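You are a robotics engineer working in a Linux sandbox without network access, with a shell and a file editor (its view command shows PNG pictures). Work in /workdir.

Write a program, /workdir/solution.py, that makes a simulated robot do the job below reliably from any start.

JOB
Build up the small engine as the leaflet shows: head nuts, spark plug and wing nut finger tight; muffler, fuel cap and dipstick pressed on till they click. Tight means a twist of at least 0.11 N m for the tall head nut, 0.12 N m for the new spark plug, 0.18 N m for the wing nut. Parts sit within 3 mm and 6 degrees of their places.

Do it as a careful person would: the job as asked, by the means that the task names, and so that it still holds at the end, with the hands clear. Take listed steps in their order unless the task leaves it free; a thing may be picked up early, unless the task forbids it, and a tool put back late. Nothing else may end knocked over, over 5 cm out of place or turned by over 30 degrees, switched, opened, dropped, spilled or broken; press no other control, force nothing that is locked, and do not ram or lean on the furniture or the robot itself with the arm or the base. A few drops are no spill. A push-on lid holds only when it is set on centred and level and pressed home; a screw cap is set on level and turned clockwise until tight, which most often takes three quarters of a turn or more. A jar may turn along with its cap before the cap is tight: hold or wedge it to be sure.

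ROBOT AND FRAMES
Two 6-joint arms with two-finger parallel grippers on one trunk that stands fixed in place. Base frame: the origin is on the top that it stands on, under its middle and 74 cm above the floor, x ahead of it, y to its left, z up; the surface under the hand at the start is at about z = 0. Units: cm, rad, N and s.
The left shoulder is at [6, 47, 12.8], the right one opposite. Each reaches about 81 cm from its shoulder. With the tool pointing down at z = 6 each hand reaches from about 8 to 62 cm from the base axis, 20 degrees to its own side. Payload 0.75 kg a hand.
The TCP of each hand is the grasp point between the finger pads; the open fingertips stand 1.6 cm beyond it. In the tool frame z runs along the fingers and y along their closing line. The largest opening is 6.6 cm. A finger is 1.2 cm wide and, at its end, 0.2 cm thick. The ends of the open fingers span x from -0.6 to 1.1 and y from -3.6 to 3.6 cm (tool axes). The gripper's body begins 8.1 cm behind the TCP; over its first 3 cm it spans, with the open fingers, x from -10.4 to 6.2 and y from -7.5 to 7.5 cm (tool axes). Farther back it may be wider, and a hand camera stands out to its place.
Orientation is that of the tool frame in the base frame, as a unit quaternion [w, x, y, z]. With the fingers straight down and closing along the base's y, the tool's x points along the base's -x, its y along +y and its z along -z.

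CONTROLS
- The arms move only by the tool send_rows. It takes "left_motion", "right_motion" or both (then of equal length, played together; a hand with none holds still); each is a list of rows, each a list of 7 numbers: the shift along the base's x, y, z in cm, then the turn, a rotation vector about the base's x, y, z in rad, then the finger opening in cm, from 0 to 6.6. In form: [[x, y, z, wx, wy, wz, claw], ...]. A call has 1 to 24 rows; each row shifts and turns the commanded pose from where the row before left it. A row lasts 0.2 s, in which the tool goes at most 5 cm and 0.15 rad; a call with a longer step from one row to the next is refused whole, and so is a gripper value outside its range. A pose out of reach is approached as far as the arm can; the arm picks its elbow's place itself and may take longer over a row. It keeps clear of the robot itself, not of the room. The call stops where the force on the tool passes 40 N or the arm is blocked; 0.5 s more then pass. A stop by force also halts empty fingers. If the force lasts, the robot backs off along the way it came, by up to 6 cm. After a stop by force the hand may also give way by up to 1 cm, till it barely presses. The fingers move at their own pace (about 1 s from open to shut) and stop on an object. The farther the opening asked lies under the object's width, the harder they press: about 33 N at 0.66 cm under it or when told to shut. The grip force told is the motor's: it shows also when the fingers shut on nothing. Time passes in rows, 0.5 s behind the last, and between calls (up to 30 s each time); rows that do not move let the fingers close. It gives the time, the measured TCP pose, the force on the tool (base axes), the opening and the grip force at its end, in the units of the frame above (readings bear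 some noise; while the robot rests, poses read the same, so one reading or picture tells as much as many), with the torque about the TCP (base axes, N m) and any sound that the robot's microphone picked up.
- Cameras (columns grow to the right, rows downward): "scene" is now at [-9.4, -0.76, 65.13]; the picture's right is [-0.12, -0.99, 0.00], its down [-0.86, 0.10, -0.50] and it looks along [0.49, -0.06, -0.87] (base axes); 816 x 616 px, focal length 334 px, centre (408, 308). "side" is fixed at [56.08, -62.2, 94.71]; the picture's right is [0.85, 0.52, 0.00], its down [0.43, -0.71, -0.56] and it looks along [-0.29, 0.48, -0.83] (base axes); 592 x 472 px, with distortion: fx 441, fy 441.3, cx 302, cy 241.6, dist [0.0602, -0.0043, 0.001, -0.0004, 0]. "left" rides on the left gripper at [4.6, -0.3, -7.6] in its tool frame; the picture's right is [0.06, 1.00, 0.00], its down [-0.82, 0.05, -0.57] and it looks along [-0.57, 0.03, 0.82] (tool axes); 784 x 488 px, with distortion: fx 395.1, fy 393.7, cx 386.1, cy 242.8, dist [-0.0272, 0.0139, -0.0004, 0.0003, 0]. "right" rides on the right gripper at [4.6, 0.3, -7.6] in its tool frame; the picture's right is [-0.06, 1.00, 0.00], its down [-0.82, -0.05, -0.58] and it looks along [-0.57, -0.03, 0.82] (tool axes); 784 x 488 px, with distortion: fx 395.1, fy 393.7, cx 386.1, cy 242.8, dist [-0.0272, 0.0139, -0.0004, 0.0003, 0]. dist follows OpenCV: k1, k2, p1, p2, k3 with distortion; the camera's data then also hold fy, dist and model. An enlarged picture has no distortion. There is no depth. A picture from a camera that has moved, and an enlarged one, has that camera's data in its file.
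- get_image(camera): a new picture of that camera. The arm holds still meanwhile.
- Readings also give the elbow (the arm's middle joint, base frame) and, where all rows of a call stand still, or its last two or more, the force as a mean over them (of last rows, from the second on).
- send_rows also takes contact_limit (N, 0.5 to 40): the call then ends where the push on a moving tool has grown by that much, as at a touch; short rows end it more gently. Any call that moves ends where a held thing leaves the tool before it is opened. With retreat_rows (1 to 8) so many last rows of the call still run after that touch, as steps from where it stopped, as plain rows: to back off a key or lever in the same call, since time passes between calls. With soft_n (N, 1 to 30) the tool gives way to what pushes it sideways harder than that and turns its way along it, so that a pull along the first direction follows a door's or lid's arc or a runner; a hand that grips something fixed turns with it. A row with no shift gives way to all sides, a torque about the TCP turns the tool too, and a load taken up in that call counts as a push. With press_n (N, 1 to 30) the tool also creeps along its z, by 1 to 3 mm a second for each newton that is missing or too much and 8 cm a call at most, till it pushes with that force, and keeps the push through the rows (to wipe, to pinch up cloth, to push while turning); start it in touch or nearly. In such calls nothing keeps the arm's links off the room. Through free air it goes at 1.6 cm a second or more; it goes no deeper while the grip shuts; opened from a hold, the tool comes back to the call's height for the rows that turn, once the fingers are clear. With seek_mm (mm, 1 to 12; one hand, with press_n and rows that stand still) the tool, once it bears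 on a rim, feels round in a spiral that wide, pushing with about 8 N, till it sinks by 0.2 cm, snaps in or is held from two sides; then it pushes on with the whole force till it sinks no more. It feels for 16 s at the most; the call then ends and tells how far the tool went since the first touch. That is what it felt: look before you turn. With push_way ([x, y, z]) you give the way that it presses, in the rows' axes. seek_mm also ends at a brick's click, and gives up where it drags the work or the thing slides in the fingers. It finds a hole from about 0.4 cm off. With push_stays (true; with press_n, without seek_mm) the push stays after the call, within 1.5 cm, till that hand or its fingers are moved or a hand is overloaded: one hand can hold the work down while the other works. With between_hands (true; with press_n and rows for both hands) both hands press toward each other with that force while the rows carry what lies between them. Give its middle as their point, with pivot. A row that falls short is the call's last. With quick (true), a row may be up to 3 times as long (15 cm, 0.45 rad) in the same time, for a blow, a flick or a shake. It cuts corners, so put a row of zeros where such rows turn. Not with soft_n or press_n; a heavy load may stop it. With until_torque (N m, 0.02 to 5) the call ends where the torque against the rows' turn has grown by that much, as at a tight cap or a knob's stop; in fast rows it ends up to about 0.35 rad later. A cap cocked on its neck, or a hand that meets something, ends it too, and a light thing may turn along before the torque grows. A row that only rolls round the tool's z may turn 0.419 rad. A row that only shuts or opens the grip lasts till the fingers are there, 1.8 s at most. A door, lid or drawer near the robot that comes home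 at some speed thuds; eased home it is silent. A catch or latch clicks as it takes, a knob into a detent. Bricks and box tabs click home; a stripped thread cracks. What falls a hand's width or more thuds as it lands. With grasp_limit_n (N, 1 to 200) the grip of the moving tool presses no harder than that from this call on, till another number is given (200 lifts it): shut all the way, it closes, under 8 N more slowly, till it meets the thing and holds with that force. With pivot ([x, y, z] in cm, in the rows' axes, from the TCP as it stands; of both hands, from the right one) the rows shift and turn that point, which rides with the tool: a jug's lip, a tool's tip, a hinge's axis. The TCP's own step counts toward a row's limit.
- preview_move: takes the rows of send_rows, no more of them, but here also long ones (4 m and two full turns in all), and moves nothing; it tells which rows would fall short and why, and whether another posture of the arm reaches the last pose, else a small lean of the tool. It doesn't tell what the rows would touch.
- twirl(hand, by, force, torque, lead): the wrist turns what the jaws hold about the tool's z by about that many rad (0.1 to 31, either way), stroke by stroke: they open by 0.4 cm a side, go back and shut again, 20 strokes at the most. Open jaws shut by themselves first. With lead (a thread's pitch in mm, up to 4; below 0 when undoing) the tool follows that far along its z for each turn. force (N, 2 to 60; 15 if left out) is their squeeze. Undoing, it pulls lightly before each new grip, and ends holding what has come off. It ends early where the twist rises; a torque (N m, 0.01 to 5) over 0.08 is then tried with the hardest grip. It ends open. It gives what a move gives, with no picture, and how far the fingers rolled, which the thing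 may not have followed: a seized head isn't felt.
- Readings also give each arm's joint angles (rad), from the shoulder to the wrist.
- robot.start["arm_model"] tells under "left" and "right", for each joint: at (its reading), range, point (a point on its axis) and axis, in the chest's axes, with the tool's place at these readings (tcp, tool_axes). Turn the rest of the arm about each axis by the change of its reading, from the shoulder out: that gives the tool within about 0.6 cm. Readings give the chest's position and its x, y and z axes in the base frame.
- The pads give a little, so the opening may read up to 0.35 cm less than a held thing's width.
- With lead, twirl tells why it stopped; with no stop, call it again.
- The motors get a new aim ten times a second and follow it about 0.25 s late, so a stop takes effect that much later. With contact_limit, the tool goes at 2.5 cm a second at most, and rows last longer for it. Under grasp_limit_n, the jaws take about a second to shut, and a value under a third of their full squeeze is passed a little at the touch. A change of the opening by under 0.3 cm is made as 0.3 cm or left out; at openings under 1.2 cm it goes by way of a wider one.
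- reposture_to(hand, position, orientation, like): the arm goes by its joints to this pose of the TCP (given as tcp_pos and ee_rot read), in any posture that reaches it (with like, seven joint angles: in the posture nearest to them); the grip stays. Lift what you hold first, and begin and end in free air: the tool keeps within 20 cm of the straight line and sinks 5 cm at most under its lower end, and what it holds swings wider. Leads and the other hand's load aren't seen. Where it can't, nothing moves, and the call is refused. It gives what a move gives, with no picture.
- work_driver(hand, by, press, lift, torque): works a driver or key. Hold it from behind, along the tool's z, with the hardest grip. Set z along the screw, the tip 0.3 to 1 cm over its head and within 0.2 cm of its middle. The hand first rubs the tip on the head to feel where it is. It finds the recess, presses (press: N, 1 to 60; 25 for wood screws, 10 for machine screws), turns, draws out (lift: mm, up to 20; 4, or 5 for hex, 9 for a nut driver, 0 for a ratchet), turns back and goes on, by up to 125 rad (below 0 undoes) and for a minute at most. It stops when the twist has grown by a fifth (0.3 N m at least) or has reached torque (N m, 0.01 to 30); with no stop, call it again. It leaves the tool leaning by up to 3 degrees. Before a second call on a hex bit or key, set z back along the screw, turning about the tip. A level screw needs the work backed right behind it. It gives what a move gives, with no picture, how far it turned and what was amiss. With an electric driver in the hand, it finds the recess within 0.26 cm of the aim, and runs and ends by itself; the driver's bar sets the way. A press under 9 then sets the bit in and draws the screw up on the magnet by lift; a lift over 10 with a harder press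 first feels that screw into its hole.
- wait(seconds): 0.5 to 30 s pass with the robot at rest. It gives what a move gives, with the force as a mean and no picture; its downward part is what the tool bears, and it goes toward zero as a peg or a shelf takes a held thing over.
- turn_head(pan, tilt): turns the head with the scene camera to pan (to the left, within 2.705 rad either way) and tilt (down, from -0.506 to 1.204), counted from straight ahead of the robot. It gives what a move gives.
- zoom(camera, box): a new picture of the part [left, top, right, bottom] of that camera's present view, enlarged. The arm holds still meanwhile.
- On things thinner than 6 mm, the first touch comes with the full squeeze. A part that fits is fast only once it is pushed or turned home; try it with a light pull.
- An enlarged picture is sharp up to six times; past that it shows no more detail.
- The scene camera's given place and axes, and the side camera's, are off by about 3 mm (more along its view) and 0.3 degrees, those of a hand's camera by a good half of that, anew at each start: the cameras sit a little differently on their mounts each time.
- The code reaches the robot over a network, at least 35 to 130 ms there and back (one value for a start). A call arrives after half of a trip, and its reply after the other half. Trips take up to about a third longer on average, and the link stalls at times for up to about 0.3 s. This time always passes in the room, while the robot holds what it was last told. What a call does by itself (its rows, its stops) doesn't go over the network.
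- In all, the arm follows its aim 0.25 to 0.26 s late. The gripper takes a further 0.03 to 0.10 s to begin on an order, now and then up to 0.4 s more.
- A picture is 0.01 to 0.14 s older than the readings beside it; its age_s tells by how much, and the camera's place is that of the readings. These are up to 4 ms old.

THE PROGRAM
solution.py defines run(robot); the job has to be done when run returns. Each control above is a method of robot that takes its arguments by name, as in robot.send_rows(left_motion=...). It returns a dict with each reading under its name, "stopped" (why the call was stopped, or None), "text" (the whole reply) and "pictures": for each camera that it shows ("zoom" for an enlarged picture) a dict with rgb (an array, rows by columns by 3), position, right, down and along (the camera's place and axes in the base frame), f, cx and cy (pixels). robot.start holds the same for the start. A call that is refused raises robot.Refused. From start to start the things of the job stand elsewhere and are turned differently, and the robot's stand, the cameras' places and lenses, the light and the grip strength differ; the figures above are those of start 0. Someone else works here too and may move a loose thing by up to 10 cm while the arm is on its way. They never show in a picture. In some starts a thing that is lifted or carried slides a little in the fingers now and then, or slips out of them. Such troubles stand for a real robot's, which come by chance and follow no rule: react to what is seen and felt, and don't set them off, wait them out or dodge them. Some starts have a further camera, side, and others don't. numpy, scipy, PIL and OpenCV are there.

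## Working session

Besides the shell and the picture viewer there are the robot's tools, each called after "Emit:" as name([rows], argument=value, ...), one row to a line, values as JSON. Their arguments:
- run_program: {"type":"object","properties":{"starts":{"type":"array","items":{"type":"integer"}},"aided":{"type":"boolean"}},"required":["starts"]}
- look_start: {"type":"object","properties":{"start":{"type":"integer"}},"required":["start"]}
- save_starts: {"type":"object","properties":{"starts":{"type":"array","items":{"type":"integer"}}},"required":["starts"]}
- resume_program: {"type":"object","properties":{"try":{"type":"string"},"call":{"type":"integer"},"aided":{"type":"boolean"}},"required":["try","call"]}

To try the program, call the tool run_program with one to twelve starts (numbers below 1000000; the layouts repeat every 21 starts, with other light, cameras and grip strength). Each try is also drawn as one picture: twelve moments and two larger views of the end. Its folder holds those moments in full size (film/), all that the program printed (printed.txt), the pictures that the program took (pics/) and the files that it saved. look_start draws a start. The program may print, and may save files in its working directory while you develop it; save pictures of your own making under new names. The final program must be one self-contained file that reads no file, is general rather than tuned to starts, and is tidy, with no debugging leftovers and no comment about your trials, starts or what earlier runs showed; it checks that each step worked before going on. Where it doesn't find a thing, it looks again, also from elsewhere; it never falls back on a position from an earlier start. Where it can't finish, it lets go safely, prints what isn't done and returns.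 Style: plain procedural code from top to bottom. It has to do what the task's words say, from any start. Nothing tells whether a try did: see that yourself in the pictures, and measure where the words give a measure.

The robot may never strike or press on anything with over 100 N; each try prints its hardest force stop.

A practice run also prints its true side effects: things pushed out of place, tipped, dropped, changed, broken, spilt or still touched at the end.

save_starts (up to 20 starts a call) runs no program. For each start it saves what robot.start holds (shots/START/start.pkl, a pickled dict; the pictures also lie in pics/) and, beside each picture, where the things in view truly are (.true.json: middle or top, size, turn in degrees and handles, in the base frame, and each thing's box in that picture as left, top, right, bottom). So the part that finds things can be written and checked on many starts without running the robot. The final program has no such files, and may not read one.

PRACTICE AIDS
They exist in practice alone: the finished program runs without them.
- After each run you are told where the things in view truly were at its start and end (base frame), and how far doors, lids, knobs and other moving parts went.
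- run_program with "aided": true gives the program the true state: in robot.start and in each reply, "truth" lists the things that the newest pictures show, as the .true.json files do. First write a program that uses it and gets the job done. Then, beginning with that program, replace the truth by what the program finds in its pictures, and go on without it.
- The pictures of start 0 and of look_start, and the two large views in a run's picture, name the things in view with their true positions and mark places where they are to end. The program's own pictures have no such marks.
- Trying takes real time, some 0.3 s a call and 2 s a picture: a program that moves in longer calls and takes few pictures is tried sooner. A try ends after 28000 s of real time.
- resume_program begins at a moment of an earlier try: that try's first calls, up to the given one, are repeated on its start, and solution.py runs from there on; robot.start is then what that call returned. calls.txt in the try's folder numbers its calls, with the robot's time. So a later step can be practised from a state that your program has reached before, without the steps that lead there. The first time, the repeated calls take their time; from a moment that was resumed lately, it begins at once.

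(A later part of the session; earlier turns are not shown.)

Emit:
run_program(starts=[315,322,326,329,335,316,317,318,319,320])

```text
start 315: the program ran to its end; ended at 1936 s after 1339 calls; force stops 0; side effects: none; picture: runs/058_start315/film.png
truly, at the start (base frame, cm): intake valve middle [32.3, -14.5, 0.7], turned -75.0 degrees; exhaust valve middle [46.8, -5.1, 0.7], turned 37.0 degrees; dowel sleeve middle [34.8, 41.2, 0.7], turned -97.0 degrees; dowel sleeve middle [57.3, 13.1, 0.7], turned 85.0 degrees; copper head gasket middle [49.7, 26.7, 1.3], turned -80.0 degrees; cylinder head middle [18.5, 20.4, 1.5], turned -111.0 degrees; air cleaner pan middle [50.0, 5.9, 0.7], turned -89.0 degrees; pleated element middle [10.1, -0.3, 1.8], turned -158.0 degrees; air cleaner lid middle [20.8, -31.1, 0.6], turned -23.0 degrees; tank strainer middle [20.0, -0.8, 1.6], turned 99.0 degrees; tall head nut middle [7.6, -25.2, 0.9], turned -25.0 degrees; tall head nut middle [21.6, -46.8, 0.9], turned 80.0 degrees; tall head nut middle [27.5, -21.5, 0.9], turned -105.0 degrees; tall head nut middle [16.9, -19.5, 0.9], turned -143.0 degrees; new spark plug middle [44.0, -32.8, 6.4], turned -96.0 degrees; wing nut middle [36.3, -42.3, 0.8], turned -38.0 degrees
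truly, at the end (base frame, cm): intake valve middle [30.4, -0.1, 12.5], turned -81.0 degrees; dowel sleeve middle [29.0, 6.5, 16.0], turned -137.0 degrees; dowel sleeve middle [35.6, -1.5, 16.0], turned 45.0 degrees; copper head gasket middle [32.0, 2.5, 16.1], turned -89.0 degrees; cylinder head middle [31.9, 2.4, 17.6], turned -90.0 degrees; air cleaner pan middle [29.0, -8.0, 15.7], turned -22.0 degrees; pleated element middle [29.0, -8.0, 17.1], turned -114.0 degrees; air cleaner lid middle [29.1, -8.0, 18.6], turned -23.0 degrees; tank strainer middle [33.3, 13.7, 14.3], turned -121.0 degrees; tall head nut middle [29.0, 6.5, 19.6], turned -100.0 degrees; tall head nut middle [28.4, -1.5, 19.6], turned -126.0 degrees; tall head nut middle [35.6, -1.5, 19.6], turned -47.0 degrees; tall head nut middle [35.0, 6.5, 19.6], turned -119.0 degrees; new spark plug middle [31.9, 1.2, 21.6], turned 153.0 degrees; wing nut middle [29.0, -8.0, 20.2], turned 168.0 degrees; muffler middle [38.6, -6.3, 16.6], turned 124.0 degrees
trouble: the fingers do not get down to the head
the engine is built

start 322: the program ran to its end; ended at 1943 s after 1395 calls; force stops 0; side effects: none; picture: runs/058_start322/film.png
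truly, at the start (base frame, cm): intake valve middle [23.4, -17.6, 0.7], turned 171.0 degrees; exhaust valve middle [16.2, -31.2, 0.7], turned 114.0 degrees; dowel sleeve middle [22.2, 38.4, 0.7], turned -106.0 degrees; dowel sleeve middle [45.7, 21.0, 0.7], turned 84.0 degrees; copper head gasket middle [51.3, 30.1, 1.3], turned -79.0 degrees; cylinder head middle [29.8, 26.5, 1.5], turned 40.0 degrees; air cleaner pan middle [53.4, 7.6, 0.7], turned -50.0 degrees; pleated element middle [51.8, -1.6, 1.8], turned -86.0 degrees; air cleaner lid middle [10.3, -18.6, 0.6], turned -50.0 degrees; tank strainer middle [43.3, 40.8, 1.6], turned 179.0 degrees; tall head nut middle [25.5, -33.8, 0.9], turned -103.0 degrees; tall head nut middle [45.2, -2.2, 0.9], turned -62.0 degrees; tall head nut middle [44.9, -43.0, 0.9], turned 172.0 degrees; tall head nut middle [38.7, -44.5, 0.9], turned -69.0 degrees; new spark plug middle [35.4, -26.2, 6.4], turned -74.0 degrees; wing nut middle [29.9, -44.7, 0.8], turned 1.0 degrees
truly, at the end (base frame, cm): exhaust valve middle [33.6, -0.1, 12.5], turned 140.0 degrees; dowel sleeve middle [29.0, 6.5, 16.0], turned -135.0 degrees; dowel sleeve middle [35.6, -1.5, 16.0], turned 15.0 degrees; copper head gasket middle [31.9, 2.6, 16.1], turned -90.0 degrees; cylinder head middle [32.0, 2.5, 17.6], turned -91.0 degrees; air cleaner pan middle [29.0, -8.1, 15.7], turned -82.0 degrees; pleated element middle [28.9, -8.0, 17.1], turned -26.0 degrees; air cleaner lid middle [29.0, -8.0, 18.6], turned -80.0 degrees; tank strainer middle [33.2, 13.7, 14.3], turned 149.0 degrees; tall head nut middle [35.6, -1.5, 19.6], turned -52.0 degrees; tall head nut middle [28.4, -1.5, 19.6], turned -179.0 degrees; tall head nut middle [35.0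, 6.5, 19.6], turned -103.0 degrees; tall head nut middle [29.0, 6.5, 19.6], turned -99.0 degrees; new spark plug middle [32.0, 1.3, 21.6], turned 145.0 degrees; wing nut middle [29.0, -8.0, 20.2], turned 143.0 degrees; muffler middle [38.6, -6.3, 16.6], turned 105.0 degrees
trouble: the arm was held up
trouble: the element is not where it was
the engine is built

start 326: the program ran to its end; ended at 2285 s after 1524 calls; force stops 0; side effects: none; picture: runs/058_start326/film.png
truly, at the start (base frame, cm): intake valve middle [38.9, -31.4, 0.7], turned 2.0 degrees; exhaust valve middle [34.4, -24.1, 0.7], turned -89.0 degrees; dowel sleeve middle [43.2, 13.5, 0.7], turned -15.0 degrees; dowel sleeve middle [56.3, 39.4, 0.7], turned -121.0 degrees; copper head gasket middle [42.2, 32.8, 1.3], turned -114.0 degrees; cylinder head middle [27.4, 27.7, 1.5], turned -163.0 degrees; air cleaner pan middle [20.1, -34.7, 0.7], turned -83.0 degrees; pleated element middle [15.9, 5.2, 1.8], turned -32.0 degrees; air cleaner lid middle [34.8, -46.1, 0.6], turned 153.0 degrees; tank strainer middle [40.0, 50.3, 1.6], turned 62.0 degrees; tall head nut middle [39.6, -11.2, 0.9], turned 139.0 degrees; tall head nut middle [11.5, -5.5, 0.9], turned 160.0 degrees; tall head nut middle [26.2, -20.7, 0.9], turned 83.0 degrees; tall head nut middle [18.7, -7.2, 0.9], turned 162.0 degrees; new spark plug middle [45.4, -28.6, 6.4], turned -99.0 degrees; wing nut middle [33.9, -10.1, 0.7], turned 104.0 degrees
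truly, at the end (base frame, cm): intake valve middle [30.4, -0.1, 12.5], turned -67.0 degrees; exhaust valve middle [33.6, -0.1, 12.5], turned 102.0 degrees; dowel sleeve middle [35.6, -1.5, 16.0], turned 70.0 degrees; dowel sleeve middle [29.0, 6.5, 16.0], turned -165.0 degrees; copper head gasket middle [32.1, 2.6, 16.1], turned -90.0 degrees; cylinder head middle [31.9, 2.5, 17.6], turned -90.0 degrees; air cleaner pan middle [29.0, -8.0, 15.7], turned -53.0 degrees; pleated element middle [28.9, -8.1, 17.1], turned -122.0 degrees; air cleaner lid middle [28.9, -8.0, 18.6], turned 174.0 degrees; tank strainer middle [33.1, 13.7, 14.3], turned 15.0 degrees; tall head nut middle [35.0, 6.5, 19.6], turned -120.0 degrees; tall head nut middle [28.4, -1.5, 19.6], turned -53.0 degrees; tall head nut middle [35.6, -1.5, 19.6], turned -61.0 degrees; tall head nut middle [29.0, 6.5, 19.6], turned -171.0 degrees; new spark plug middle [31.9, 1.3, 21.6], turned 149.0 degrees; wing nut middle [29.0, -8.0, 20.2], turned 33.0 degrees
trouble: the intake valve is not where it was
trouble: the intake valve is not where it was
trouble: the dowel sleeve is not where it was
trouble: the arm was held up
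the engine is built

start 329: the program ran to its end; ended at 2075 s after 1387 calls; force stops 0; side effects: none; picture: runs/058_start329/film.png
truly, at the start (base frame, cm): intake valve middle [20.5, -31.7, 0.7], turned 91.0 degrees; exhaust valve middle [13.8, -4.4, 0.7], turned -55.0 degrees; dowel sleeve middle [55.3, 27.1, 0.7], turned 144.0 degrees; dowel sleeve middle [39.4, 25.2, 0.7], turned -20.0 degrees; copper head gasket middle [52.2, 16.3, 1.3], turned -94.0 degrees; cylinder head middle [25.9, 25.7, 1.5], turned 94.0 degrees; air cleaner pan middle [6.8, -21.1, 0.7], turned -134.0 degrees; pleated element middle [27.0, -44.6, 1.8], turned 128.0 degrees; air cleaner lid middle [36.9, -46.8, 0.6], turned 57.0 degrees; tank strainer middle [45.3, 27.7, 1.6], turned 5.0 degrees; tall head nut middle [13.3, 14.1, 0.9], turned 112.0 degrees; tall head nut middle [20.5, 7.1, 0.9], turned -96.0 degrees; tall head nut middle [49.2, -4.2, 0.9], turned 41.0 degrees; tall head nut middle [33.9, -31.0, 0.9], turned -55.0 degrees; new spark plug middle [44.0, -25.6, 6.4], turned -75.0 degrees; wing nut middle [22.2, -7.3, 0.7], turned -18.0 degrees
truly, at the end (base frame, cm): intake valve middle [30.4, -0.1, 12.5], turned -121.0 degrees; exhaust valve middle [33.6, -0.1, 12.5], turned 109.0 degrees; copper head gasket middle [32.0, 2.4, 16.1], turned -90.0 degrees; cylinder head middle [32.0, 2.6, 17.6], turned -90.0 degrees; air cleaner pan middle [29.1, -8.0, 15.7], turned -149.0 degrees; pleated element middle [29.1, -7.9, 17.1], turned -173.0 degrees; air cleaner lid middle [29.1, -7.9, 18.6], turned 116.0 degrees; tall head nut middle [35.6, -1.5, 19.6], turned 44.0 degrees; tall head nut middle [35.0, 6.5, 19.6], turned -123.0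 degrees; tall head nut middle [28.4, -1.5, 19.6], turned -104.0 degrees; tall head nut middle [29.0, 6.5, 19.6], turned -85.0 degrees; new spark plug middle [31.9, 1.4, 21.6], turned 143.0 degrees; wing nut middle [29.0, -8.0, 20.2], turned -149.0 degrees; muffler middle [38.6, -6.3, 16.6], turned -34.0 degrees; fuel cap middle [33.2, 13.7, 15.5], turned 149.0 degrees; dipstick middle [25.2, 9.5, 11.2], turned -89.0 degrees
trouble: the dowel sleeve is not where it was
trouble: the spark plug does not get tight
the engine is built

start 335: the program ran to its end; ended at 1890 s after 1329 calls; force stops 0; side effects: none; picture: runs/058_start335/film.png
truly, at the start (base frame, cm): intake valve middle [41.1, 0.0, 0.7], turned -16.0 degrees; exhaust valve middle [27.8, -31.9, 0.7], turned 25.0 degrees; dowel sleeve middle [15.5, -7.1, 0.7], turned -6.0 degrees; dowel sleeve middle [19.7, 26.2, 0.7], turned -144.0 degrees; copper head gasket middle [43.2, 24.1, 1.3], turned -51.0 degrees; cylinder head middle [53.1, 9.5, 1.5], turned 86.0 degrees; air cleaner pan middle [27.9, -44.5, 0.7], turned -36.0 degrees; pleated element middle [6.5, -10.1, 1.8], turned -173.0 degrees; air cleaner lid middle [26.3, -20.3, 0.6], turned -134.0 degrees; tank strainer middle [33.7, 39.6, 1.6], turned 86.0 degrees; tall head nut middle [35.2, -29.2, 0.9], turned 153.0 degrees; tall head nut middle [22.5, -28.1, 0.9], turned 77.0 degrees; tall head nut middle [34.0, -20.4, 0.9], turned -35.0 degrees; tall head nut middle [16.4, -28.2, 0.9], turned 65.0 degrees; new spark plug middle [42.2, -25.2, 6.4], turned -91.0 degrees; wing nut middle [36.4, -45.4, 0.8], turned 141.0 degrees
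truly, at the end (base frame, cm): intake valve middle [25.4, -5.1, 12.5], turned -89.0 degrees; exhaust valve middle [28.6, -5.1, 12.5], turned 26.0 degrees; dowel sleeve middle [24.0, 1.5, 16.0], turned -134.0 degrees; copper head gasket middle [27.0, -2.5, 16.1], turned -90.0 degrees; cylinder head middle [27.1, -2.5, 17.6], turned -90.0 degrees; air cleaner pan middle [24.0, -13.1, 15.7], turned 39.0 degrees; pleated element middle [24.0, -13.0, 17.1], turned 172.0 degrees; air cleaner lid middle [24.0, -13.0, 18.6], turned -73.0 degrees; tank strainer middle [28.2, 8.7, 14.3], turned 33.0 degrees; tall head nut middle [24.0, 1.5, 19.6], turned -40.0 degrees; tall head nut middle [30.6, -6.5, 19.6], turned -35.0 degrees; tall head nut middle [30.0, 1.5, 19.6], turned -60.0 degrees; tall head nut middle [23.4, -6.5, 19.6], turned 112.0 degrees; new spark plug middle [27.1, -3.7, 21.6], turned -112.0 degrees; wing nut middle [24.0, -13.0, 20.2], turned -97.0 degrees; muffler middle [33.6, -11.3, 16.6], turned 119.0 degrees
trouble: the fingers do not get down to the head
trouble: the head nut is not in the hand
the engine is built

start 316: the program ran to its end; ended at 1914 s after 1363 calls; force stops 0; side effects: none; picture: runs/058_start316/film.png
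truly, at the start (base frame, cm): intake valve middle [19.2, -38.2, 0.7], turned -129.0 degrees; exhaust valve middle [28.4, -54.8, 0.7], turned 166.0 degrees; dowel sleeve middle [9.7, 29.3, 0.7], turned -74.0 degrees; dowel sleeve middle [42.9, 16.7, 0.7], turned -139.0 degrees; copper head gasket middle [43.7, 28.9, 1.3], turned -90.0 degrees; cylinder head middle [31.1, 23.4, 1.5], turned -99.0 degrees; air cleaner pan middle [23.5, -20.5, 0.7], turned 24.0 degrees; pleated element middle [16.7, -6.8, 1.8], turned 128.0 degrees; air cleaner lid middle [35.3, -34.8, 0.6], turned 149.0 degrees; tank strainer middle [49.3, 16.9, 1.6], turned 59.0 degrees; tall head nut middle [47.9, -6.5, 0.9], turned 156.0 degrees; tall head nut middle [26.8, -30.6, 0.9], turned -171.0 degrees; tall head nut middle [15.7, -25.9, 0.9], turned 135.0 degrees; new spark plug middle [46.0, -33.7, 6.4], turned -87.0 degrees; wing nut middle [36.4, -27.0, 0.8], turned 129.0 degrees; muffler middle [54.9, 25.7, 2.1], turned -158.0 degrees
truly, at the end (base frame, cm): intake valve middle [30.4, -5.1, 12.5], turned -53.0 degrees; exhaust valve middle [33.6, -5.1, 12.5], turned 114.0 degrees; dowel sleeve middle [29.0, 1.5, 16.0], turned -92.0 degrees; dowel sleeve middle [35.6, -6.5, 16.0], turned -106.0 degrees; copper head gasket middle [32.0, -2.6, 16.1], turned -90.0 degrees; cylinder head middle [32.0, -2.6, 17.6], turned -90.0 degrees; air cleaner pan middle [28.9, -13.0, 15.7], turned 69.0 degrees; pleated element middle [29.0, -12.9, 17.1], turned 142.0 degrees; air cleaner lid middle [29.0, -13.0, 18.6], turned 179.0 degrees; tank strainer middle [33.3, 8.7, 14.3], turned 29.0 degrees; tall head nut middle [35.0, 1.5, 19.6], turned -118.0 degrees; tall head nut middle [28.4,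 -6.5, 19.6], turned -96.0 degrees; tall head nut middle [35.6, -6.5, 19.6], turned -48.0 degrees; tall head nut middle [29.0, 1.5, 19.6], turned -113.0 degrees; new spark plug middle [32.0, -3.8, 21.6], turned -9.0 degrees; wing nut middle [29.0, -13.0, 20.2], turned -107.0 degrees
trouble: the fingers do not get down to the head nut
the engine is built

start 317: the program ran to its end; ended at 1951 s after 1318 calls; force stops 0; side effects: none; picture: runs/058_start317/film.png
truly, at the start (base frame, cm): intake valve middle [13.8, -14.3, 0.7], turned -143.0 degrees; exhaust valve middle [5.5, -32.0, 0.7], turned 61.0 degrees; dowel sleeve middle [22.7, 49.7, 0.7], turned 29.0 degrees; dowel sleeve middle [41.4, 1.3, 0.7], turned -178.0 degrees; copper head gasket middle [42.1, 23.5, 1.3], turned -91.0 degrees; cylinder head middle [52.9, 3.6, 1.5], turned 77.0 degrees; air cleaner pan middle [13.3, 6.9, 0.7], turned 58.0 degrees; pleated element middle [30.4, -30.1, 1.8], turned 77.0 degrees; air cleaner lid middle [31.9, -48.7, 0.6], turned 132.0 degrees; tank strainer middle [23.4, 21.3, 1.6], turned -158.0 degrees; tall head nut middle [31.8, -17.8, 0.9], turned -49.0 degrees; tall head nut middle [43.0, -43.2, 0.9], turned -35.0 degrees; tall head nut middle [24.3, -31.9, 0.9], turned 65.0 degrees; tall head nut middle [23.7, -15.0, 0.9], turned -91.0 degrees; new spark plug middle [45.3, -21.7, 6.4], turned -89.0 degrees; wing nut middle [39.9, -36.8, 0.8], turned 173.0 degrees
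truly, at the end (base frame, cm): intake valve middle [30.4, -0.1, 12.5], turned -47.0 degrees; exhaust valve middle [33.6, -0.1, 12.5], turned 78.0 degrees; dowel sleeve middle [35.6, -1.5, 16.0], turned -109.0 degrees; copper head gasket middle [32.1, 2.5, 16.1], turned -90.0 degrees; cylinder head middle [32.0, 2.5, 17.6], turned -90.0 degrees; air cleaner pan middle [29.0, -7.9, 15.7], turned 14.0 degrees; pleated element middle [28.9, -8.0, 17.1], turned 112.0 degrees; air cleaner lid middle [29.0, -8.0, 18.6], turned -94.0 degrees; tank strainer middle [33.2, 13.7, 14.3], turned -32.0 degrees; tall head nut middle [29.0, 6.5, 19.6], turned 168.0 degrees; tall head nut middle [35.6, -1.5, 19.6], turned -65.0 degrees; tall head nut middle [28.4, -1.5, 19.6], turned 166.0 degrees; tall head nut middle [35.0, 6.5, 19.6], turned -90.0 degrees; new spark plug middle [32.0, 1.3, 21.6], turned 136.0 degrees; wing nut middle [29.0, -8.0, 20.2], turned -114.0 degrees; muffler middle [38.6, -6.3, 16.6], turned 111.0 degrees
the engine is built

start 318: the program ran to its end; ended at 1866 s after 1307 calls; force stops 0; side effects: none; picture: runs/058_start318/film.png
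truly, at the start (base frame, cm): intake valve middle [52.4, 6.8, 0.7], turned -120.0 degrees; exhaust valve middle [33.1, -19.0, 0.7], turned 127.0 degrees; dowel sleeve middle [31.3, 18.8, 0.7], turned 170.0 degrees; dowel sleeve middle [51.7, 22.7, 0.7], turned 131.0 degrees; copper head gasket middle [41.5, 28.5, 1.3], turned -90.0 degrees; cylinder head middle [6.6, 23.9, 1.5], turned 149.0 degrees; air cleaner pan middle [29.2, -35.7, 0.7], turned 39.0 degrees; pleated element middle [52.8, -1.5, 1.8], turned -18.0 degrees; air cleaner lid middle [19.0, -16.2, 0.6], turned 50.0 degrees; tank strainer middle [29.6, 28.8, 1.6], turned -78.0 degrees; tall head nut middle [9.9, -3.3, 0.9], turned 56.0 degrees; tall head nut middle [42.6, -5.3, 0.9], turned 39.0 degrees; tall head nut middle [11.1, 2.9, 0.9], turned -56.0 degrees; tall head nut middle [16.3, -39.1, 0.9], turned -174.0 degrees; new spark plug middle [46.4, -30.9, 6.4], turned -86.0 degrees; wing nut middle [18.3, -32.9, 0.8], turned 20.0 degrees
truly, at the end (base frame, cm): intake valve middle [30.4, -0.1, 12.5], turned -3.0 degrees; exhaust valve middle [33.6, -0.1, 12.5], turned 83.0 degrees; dowel sleeve middle [35.6, -1.5, 16.0], turned 171.0 degrees; dowel sleeve middle [29.0, 6.5, 16.0], turned 103.0 degrees; copper head gasket middle [32.0, 2.5, 16.1], turned -90.0 degrees; cylinder head middle [32.0, 2.4, 17.7], turned -90.0 degrees; air cleaner pan middle [29.0, -8.0, 15.7], turned 84.0 degrees; pleated element middle [29.0, -8.1, 17.1], turned 11.0 degrees; air cleaner lid middle [29.0, -8.0, 18.6], turned 4.0 degrees; tank strainer middle [33.3, 13.8, 14.3], turned -100.0 degrees; tall head nut middle [29.0, 6.5, 19.6], turned -142.0 degrees; tall head nut middle [35.0, 6.5, 19.6],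 turned 75.0 degrees; tall head nut middle [35.6, -1.5, 19.6], turned -48.0 degrees; tall head nut middle [28.4, -1.5, 19.6], turned -135.0 degrees; new spark plug middle [32.0, 1.2, 21.6], turned 84.0 degrees; wing nut middle [29.0, -8.0, 20.2], turned -142.0 degrees
trouble: the head nut sits askew in the fingers
the engine is built

start 319: the program ran to its end; ended at 2189 s after 1566 calls; force stops 0; side effects: none; picture: runs/058_start319/film.png
truly, at the start (base frame, cm): intake valve middle [20.2, 2.6, 0.7], turned -116.0 degrees; exhaust valve middle [30.1, -23.7, 0.7], turned -9.0 degrees; dowel sleeve middle [52.4, 10.3, 0.7], turned 146.0 degrees; dowel sleeve middle [49.1, 18.8, 0.7], turned -106.0 degrees; copper head gasket middle [36.3, 32.3, 1.3], turned -71.0 degrees; cylinder head middle [44.8, 51.6, 1.5], turned -86.0 degrees; air cleaner pan middle [35.1, -40.4, 0.7], turned -125.0 degrees; pleated element middle [20.8, -26.3, 1.8], turned 33.0 degrees; air cleaner lid middle [19.5, -16.0, 0.6], turned 137.0 degrees; tank strainer middle [14.9, 34.8, 1.6], turned 54.0 degrees; tall head nut middle [46.6, 6.6, 0.9], turned 46.0 degrees; tall head nut middle [10.8, -17.1, 0.9], turned 73.0 degrees; tall head nut middle [13.7, -4.7, 0.9], turned -88.0 degrees; tall head nut middle [47.3, -2.0, 0.9], turned -111.0 degrees; new spark plug middle [46.2, -24.1, 6.4], turned -80.0 degrees; wing nut middle [28.2, -16.0, 0.8], turned -71.0 degrees
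truly, at the end (base frame, cm): intake valve middle [30.4, 4.9, 12.5], turned -50.0 degrees; exhaust valve middle [33.6, 4.9, 12.5], turned 102.0 degrees; dowel sleeve middle [29.0, 11.5, 16.0], turned 140.0 degrees; dowel sleeve middle [35.6, 3.5, 16.0], turned -165.0 degrees; copper head gasket middle [32.0, 7.4, 16.1], turned -90.0 degrees; cylinder head middle [32.1, 7.4, 17.6], turned -90.0 degrees; air cleaner pan middle [35.1, -40.4, 0.7], turned -125.0 degrees; pleated element middle [20.8, -26.3, 1.8], turned 33.0 degrees; air cleaner lid middle [19.5, -16.0, 0.6], turned 137.0 degrees; tank strainer middle [14.9, 34.8, 1.6], turned 54.0 degrees; tall head nut middle [35.0, 11.5, 19.6], turned 63.0 degrees; tall head nut middle [29.0, 11.5, 19.6], turned -151.0 degrees; tall head nut middle [35.6, 3.5, 19.6], turned -68.0 degrees; tall head nut middle [58.1, -1.0, 0.9], turned -96.0 degrees; new spark plug middle [46.2, -24.1, 6.4], turned -80.0 degrees; wing nut middle [28.2, -16.0, 0.8], turned -71.0 degrees
trouble: the intake valve cannot be taken
trouble: the dowel sleeve cannot be taken
trouble: the arm was held up
trouble: the arm was held up
trouble: the head nut cannot be taken
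trouble: the head nut cannot be taken
trouble: the head nut cannot be taken
trouble: the head nut cannot be taken
trouble: the head nut is not where it was
trouble: the head nut is not where it was
trouble: the head nut is not where it was
not done: head nut, spark plug, pan, element, lid, wing nut, strainer, fuel cap, dipstick, muffler

start 320: the program ran to its end; ended at 1959 s after 1413 calls; force stops 0; side effects: none; picture: runs/058_start320/film.png
truly, at the start (base frame, cm): intake valve middle [38.3, -22.6, 0.7], turned 71.0 degrees; exhaust valve middle [28.6, -25.1, 0.7], turned -12.0 degrees; dowel sleeve middle [21.2, 8.0, 0.7], turned -59.0 degrees; dowel sleeve middle [20.4, 3.5, 0.7], turned 114.0 degrees; copper head gasket middle [40.5, 24.9, 1.3], turned -108.0 degrees; cylinder head middle [20.4, 33.0, 1.5], turned 34.0 degrees; air cleaner pan middle [49.2, -0.9, 0.7], turned 19.0 degrees; pleated element middle [18.6, -24.3, 1.8], turned 2.0 degrees; air cleaner lid middle [23.7, -55.1, 0.6], turned -141.0 degrees; tank strainer middle [63.0, 9.2, 1.6], turned -166.0 degrees; tall head nut middle [12.8, -10.4, 0.9], turned 30.0 degrees; tall head nut middle [18.1, -10.7, 0.9], turned -163.0 degrees; tall head nut middle [42.3, -54.6, 0.9], turned -87.0 degrees; tall head nut middle [17.2, -36.5, 0.9], turned 89.0 degrees; new spark plug middle [38.3, -38.3, 6.4], turned -120.0 degrees; wing nut middle [34.4, -52.8, 0.8], turned -40.0 degrees
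truly, at the end (base frame, cm): exhaust valve middle [33.6, -10.1, 12.5], turned 83.0 degrees; dowel sleeve middle [29.0, -3.5, 16.0], turned -105.0 degrees; dowel sleeve middle [35.6, -11.5, 16.0], turned 10.0 degrees; copper head gasket middle [32.0, -7.5, 16.1], turned -91.0 degrees; cylinder head middle [32.0, -7.5, 17.6], turned -90.0 degrees; air cleaner pan middle [28.9, -18.0, 15.7], turned 4.0 degrees; pleated element middle [28.9, -18.0, 17.1], turned -43.0 degrees; air cleaner lid middle [29.0, -18.0, 18.6], turned -81.0 degrees; tank strainer middle [33.2, 3.8, 14.3], turned 174.0 degrees; tall head nut middle [35.0, -3.5, 19.6], turned 37.0 degrees; tall head nut middle [28.4, -11.5, 19.6], turned 118.0 degrees; tall head nut middle [29.0, -3.5, 19.6], turned -134.0 degrees; tall head nut middle [35.6, -11.5, 19.6], turned -59.0 degrees; new spark plug middle [32.0, -8.7, 21.6], turned -111.0 degrees; wing nut middle [29.0, -18.0, 20.2], turned 152.0 degrees; muffler middle [38.6, -16.3, 16.6], turned 112.0 degrees
trouble: the arm was held up
trouble: the arm was held up
the engine is built
```

```bash
cd /workdir && cp solution.py solution_058.py && ls runs/058_start319 && wc -l runs/058_start319/calls.txt && tail -30 runs/058_start319/printed.txt && ls runs/058_start319/pics | tail -40 | tr '\n' ' '
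```

```text
calls.txt
film
film.png
pics
printed.txt
solution.py
1566 runs/058_start319/calls.txt
trouble: the intake valve cannot be taken
trouble: the dowel sleeve cannot be taken
trouble: the arm was held up
trouble: the arm was held up
trouble: the head nut cannot be taken
trouble: the head nut cannot be taken
trouble: the head nut cannot be taken
trouble: the head nut cannot be taken
trouble: the head nut is not where it was
trouble: the head nut is not where it was
trouble: the head nut is not where it was
not done: head nut, spark plug, pan, element, lid, wing nut, strainer, fuel cap, dipstick, muffler
954_left.json 954_left.png 955_zoom.json 955_zoom.png 956_zoom.json 956_zoom.png 957_zoom.json 957_zoom.png 958_zoom.json 958_zoom.png 959_zoom.json 959_zoom.png 966_left.json 966_left.png 967_zoom.json 967_zoom.png 968_zoom.json 968_zoom.png 974_left.json 974_left.png 975_zoom.json 975_zoom.png 976_zoom.json 976_zoom.png 977_zoom.json 977_zoom.png 978_zoom.json 978_zoom.png 979_zoom.json 979_zoom.png 980_zoom.json 980_zoom.png 985_left.json 985_left.png 986_zoom.json 986_zoom.png 992_right.json 992_right.png 999_left.json 999_left.png 
```

View /workdir/runs/058_start319/film.png

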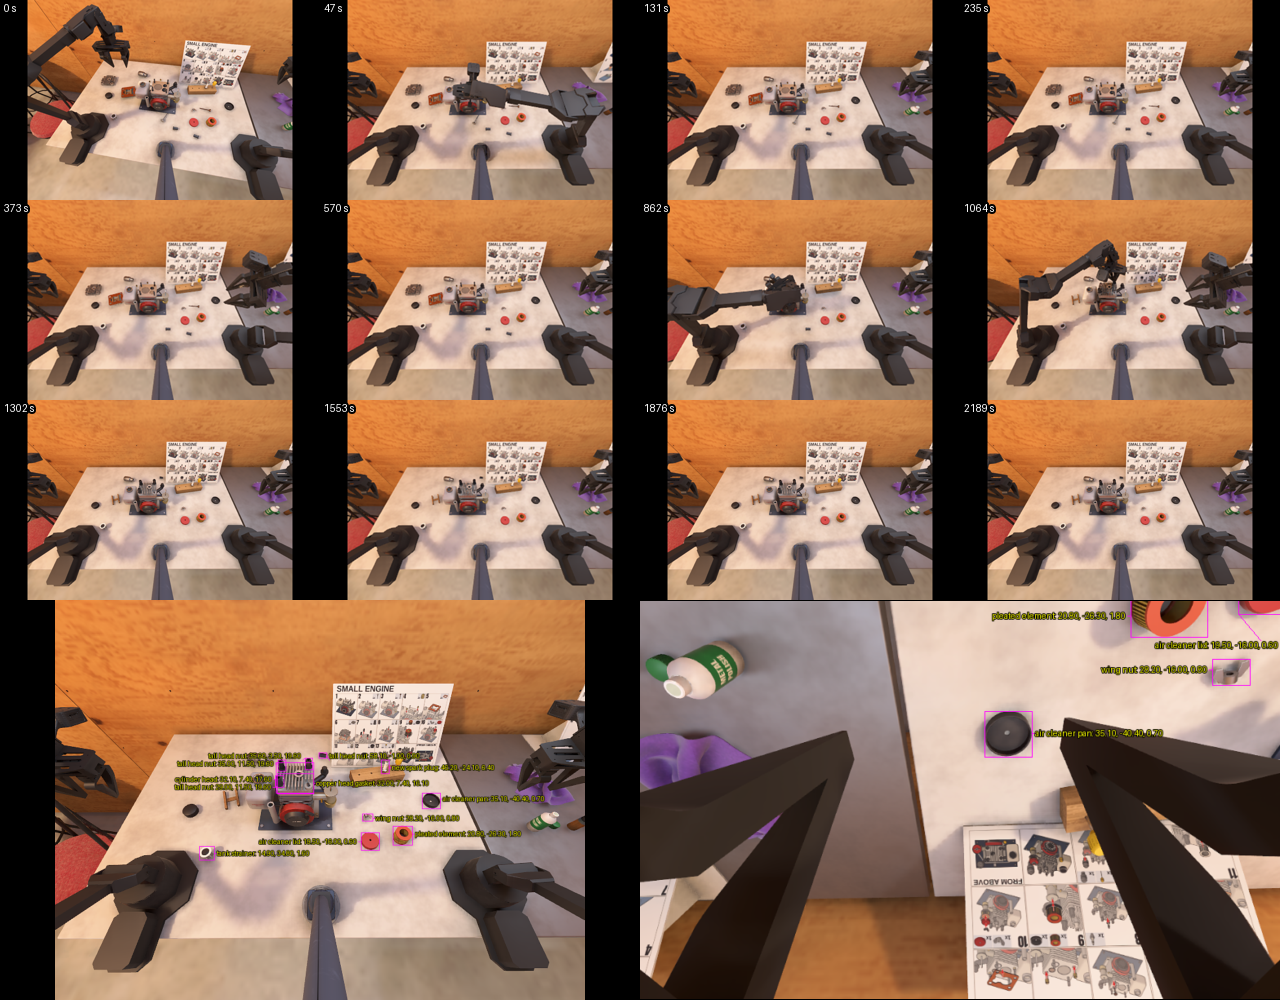

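```bash
cd /workdir && sed -n '1,3p' runs/058_start319/calls.txt && awk '{print $1,$2,$3,$4,$5,$6}' runs/058_start319/calls.txt | sed -n '880,1566p' | grep -v zoom | cut -c1-70 | awk 'NR%1==0' | head -5; cat src/m_job.py
```

```text
1 0.8 s reposture_to
2 1.6 s reposture_to
3 4.3 s send_rows
897 1432.5 s preview_move  
898 1432.6 s preview_move  
899 1432.7 s preview_move  
900 1432.8 s preview_move  
901 1432.9 s preview_move  


# ---------------------------------------------------------------- the job

def look_at_seat(part):
    """Brings a hand's camera to a part's seat; gives the hand."""
    point, options = middle_of(part.name, world.engine @ part.seat), []
    for hand, distance, swing, lean in product(HANDS, (8, 11, 14), (-0.5, 0, 0.5), (0.15, 0.4)):
        joints = backward(hand, viewing_pose(hand, point, distance, swing, lean, 0))
        tight = arm_room(hand, joints[None], 6.6, things())[0] < 1.5
        options.append((posture_cost(joints) + 0.01 * norm(point - SHOULDER[hand]) + 0.1 * distance + 100 * tight, hand, joints))
    _, hand, joints = min(options, key=lambda option: option[0])
    park(other(hand), watching=True)
    travel(hand, joints, 6.6)
    return hand


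def height_on_seat(part, hand):
    """How high a part, or a plate's highest corner, stands over its place, seen from here or from a better spot."""
    height = sight_seated(part, hand)
    if height is None:
        height = sight_seated(part, look_at_seat(part))
    if height is None:
        lose(part, 'is not on its place')
    return height + 5 * tilt(part.frame) * (KINDS[part.name].folds == 1)


def find_on_seat(name, seat):
    """Looks whether a part has fallen into its place; the bare seat's edges make for a poorer fit, or for one too low."""
    part = new_part(name, world.engine @ seat)
    part.seat, part.seated = seat, True
    height = sight_seated(part, look_at_seat(part), 0.45)
    if height is not None and height > -0.12:
        world.parts.append(part)


def parts_for(name, seat):
    return [part for part in world.parts if part.name == name and (part.seat is seat or not part.seated)]


def part_for(name, seat):
    """The part that is on this seat already, else the handiest loose one."""
    views = [] if parts_for(name, seat) else survey()
    if not parts_for(name, seat):
        find_on_seat(name, seat)
    if not parts_for(name, seat):
        find_fallen(name, views)
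    parts = parts_for(name, seat)
    if not parts:
        world.ruled_out = []
        raise Trouble(f'the {name} is not to be found')
    for part in parts:
        part.seat = seat
    return min(parts, key=lambda part: -1 if part.seated or len(parts) == 1 else plan_move(part, goals_on_engine(name, seat)).cost)


def fit_on(name, seat):
    """Sets a part on its seat, fastens it and checks that it is down."""
    kind, part = KINDS[name], part_for(name, seat)
    height = height_on_seat(part, look_at_seat(part) if part.seated else bring(part))
    if height > kind.stop + 0.25 and not kind.top:
        height = height_on_seat(part, bring(part))
    if kind.thread:
        height = height_on_seat(part, screw_down(part))
    if kind.top and (not world.clicked if kind.stop else height > 0.2):
        height = height_on_seat(part, press_home(part))
    if kind.top and kind.stop and not world.clicked:
        raise Trouble(f'the {name} has not clicked')
    if height > 0.25 + 0.3 * world.clicked:
        raise Trouble(f'the {name} stands too high')
    world.tried, world.clicked = [], False


def set_aside(part):
    """Sets a held part on a free spot of the table, else back where it was."""
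    table = goals_on_table(part, goals_on_engine(part.name, part.seat))
    table.costs = table.costs.clip(max=10)
    put, goal = best_put(part, table)
    put_down(part, *((world.tried[-1], part.frame) if put is None else (put, table.frames[goal])))


def clear_hands():
    """Empties the hands safely and takes them out of the way."""
    for hand in HANDS:
        part = held_by(hand)
        if part and width_now(hand) > 0.2:
            set_aside(part)
        elif part:
            world.parts = [kept for kept in world.parts if kept is not part]
        if world.arms[hand].opening < width_now(hand) - 0.2:
            set_fingers(hand, width_now(hand) + 0.8)
        park(hand)


def persist(action, *arguments):
    """Does a step, starting over with clear hands after any trouble; tells whether it got done."""
    for attempt in range(8):
        try:
            if attempt:
                clear_hands()
            action(*arguments)
            return True
        except (Trouble, world.robot.Refused) as trouble:
            print(f'trouble: {trouble}')
    return False


def get_ready():
    find_engine()
    find_leaflet()
    for hand in HANDS:
        calibrate_arm(hand)
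    survey()


def run(robot):
    begin(robot)
    steps = [(name, seat) for name, kind in KINDS.items() for seat in kind.seats]
    if persist(get_ready):
        while steps and persist(fit_on, *steps[0]):
            steps.pop(0)
    persist(clear_hands)
    print('not done: ' + ', '.join(name for name, _ in steps) if steps else 'the engine is built')
```

```bash
cd /workdir && ls src && wc -l src/*.py && grep -n "cannot be taken\|is not where it was" src/*.py
```

```text
a_base.py
b_arm.py
c_solids.py
d_robot_shape.py
e_vision.py
f_things.py
g_world.py
h_motion.py
i_grasps.py
j_start.py
k_handling.py
l_survey.py
m_job.py
   101 src/a_base.py
    62 src/b_arm.py
   150 src/c_solids.py
    60 src/d_robot_shape.py
   247 src/e_vision.py
   195 src/f_things.py
   146 src/g_world.py
   298 src/h_motion.py
   218 src/i_grasps.py
    55 src/j_start.py
   423 src/k_handling.py
   235 src/l_survey.py
   123 src/m_job.py
  2313 total
src/k_handling.py:172:            doubt(part, 'is not where it was', hand)
src/k_handling.py:316:    doubt(part, 'cannot be taken')
```

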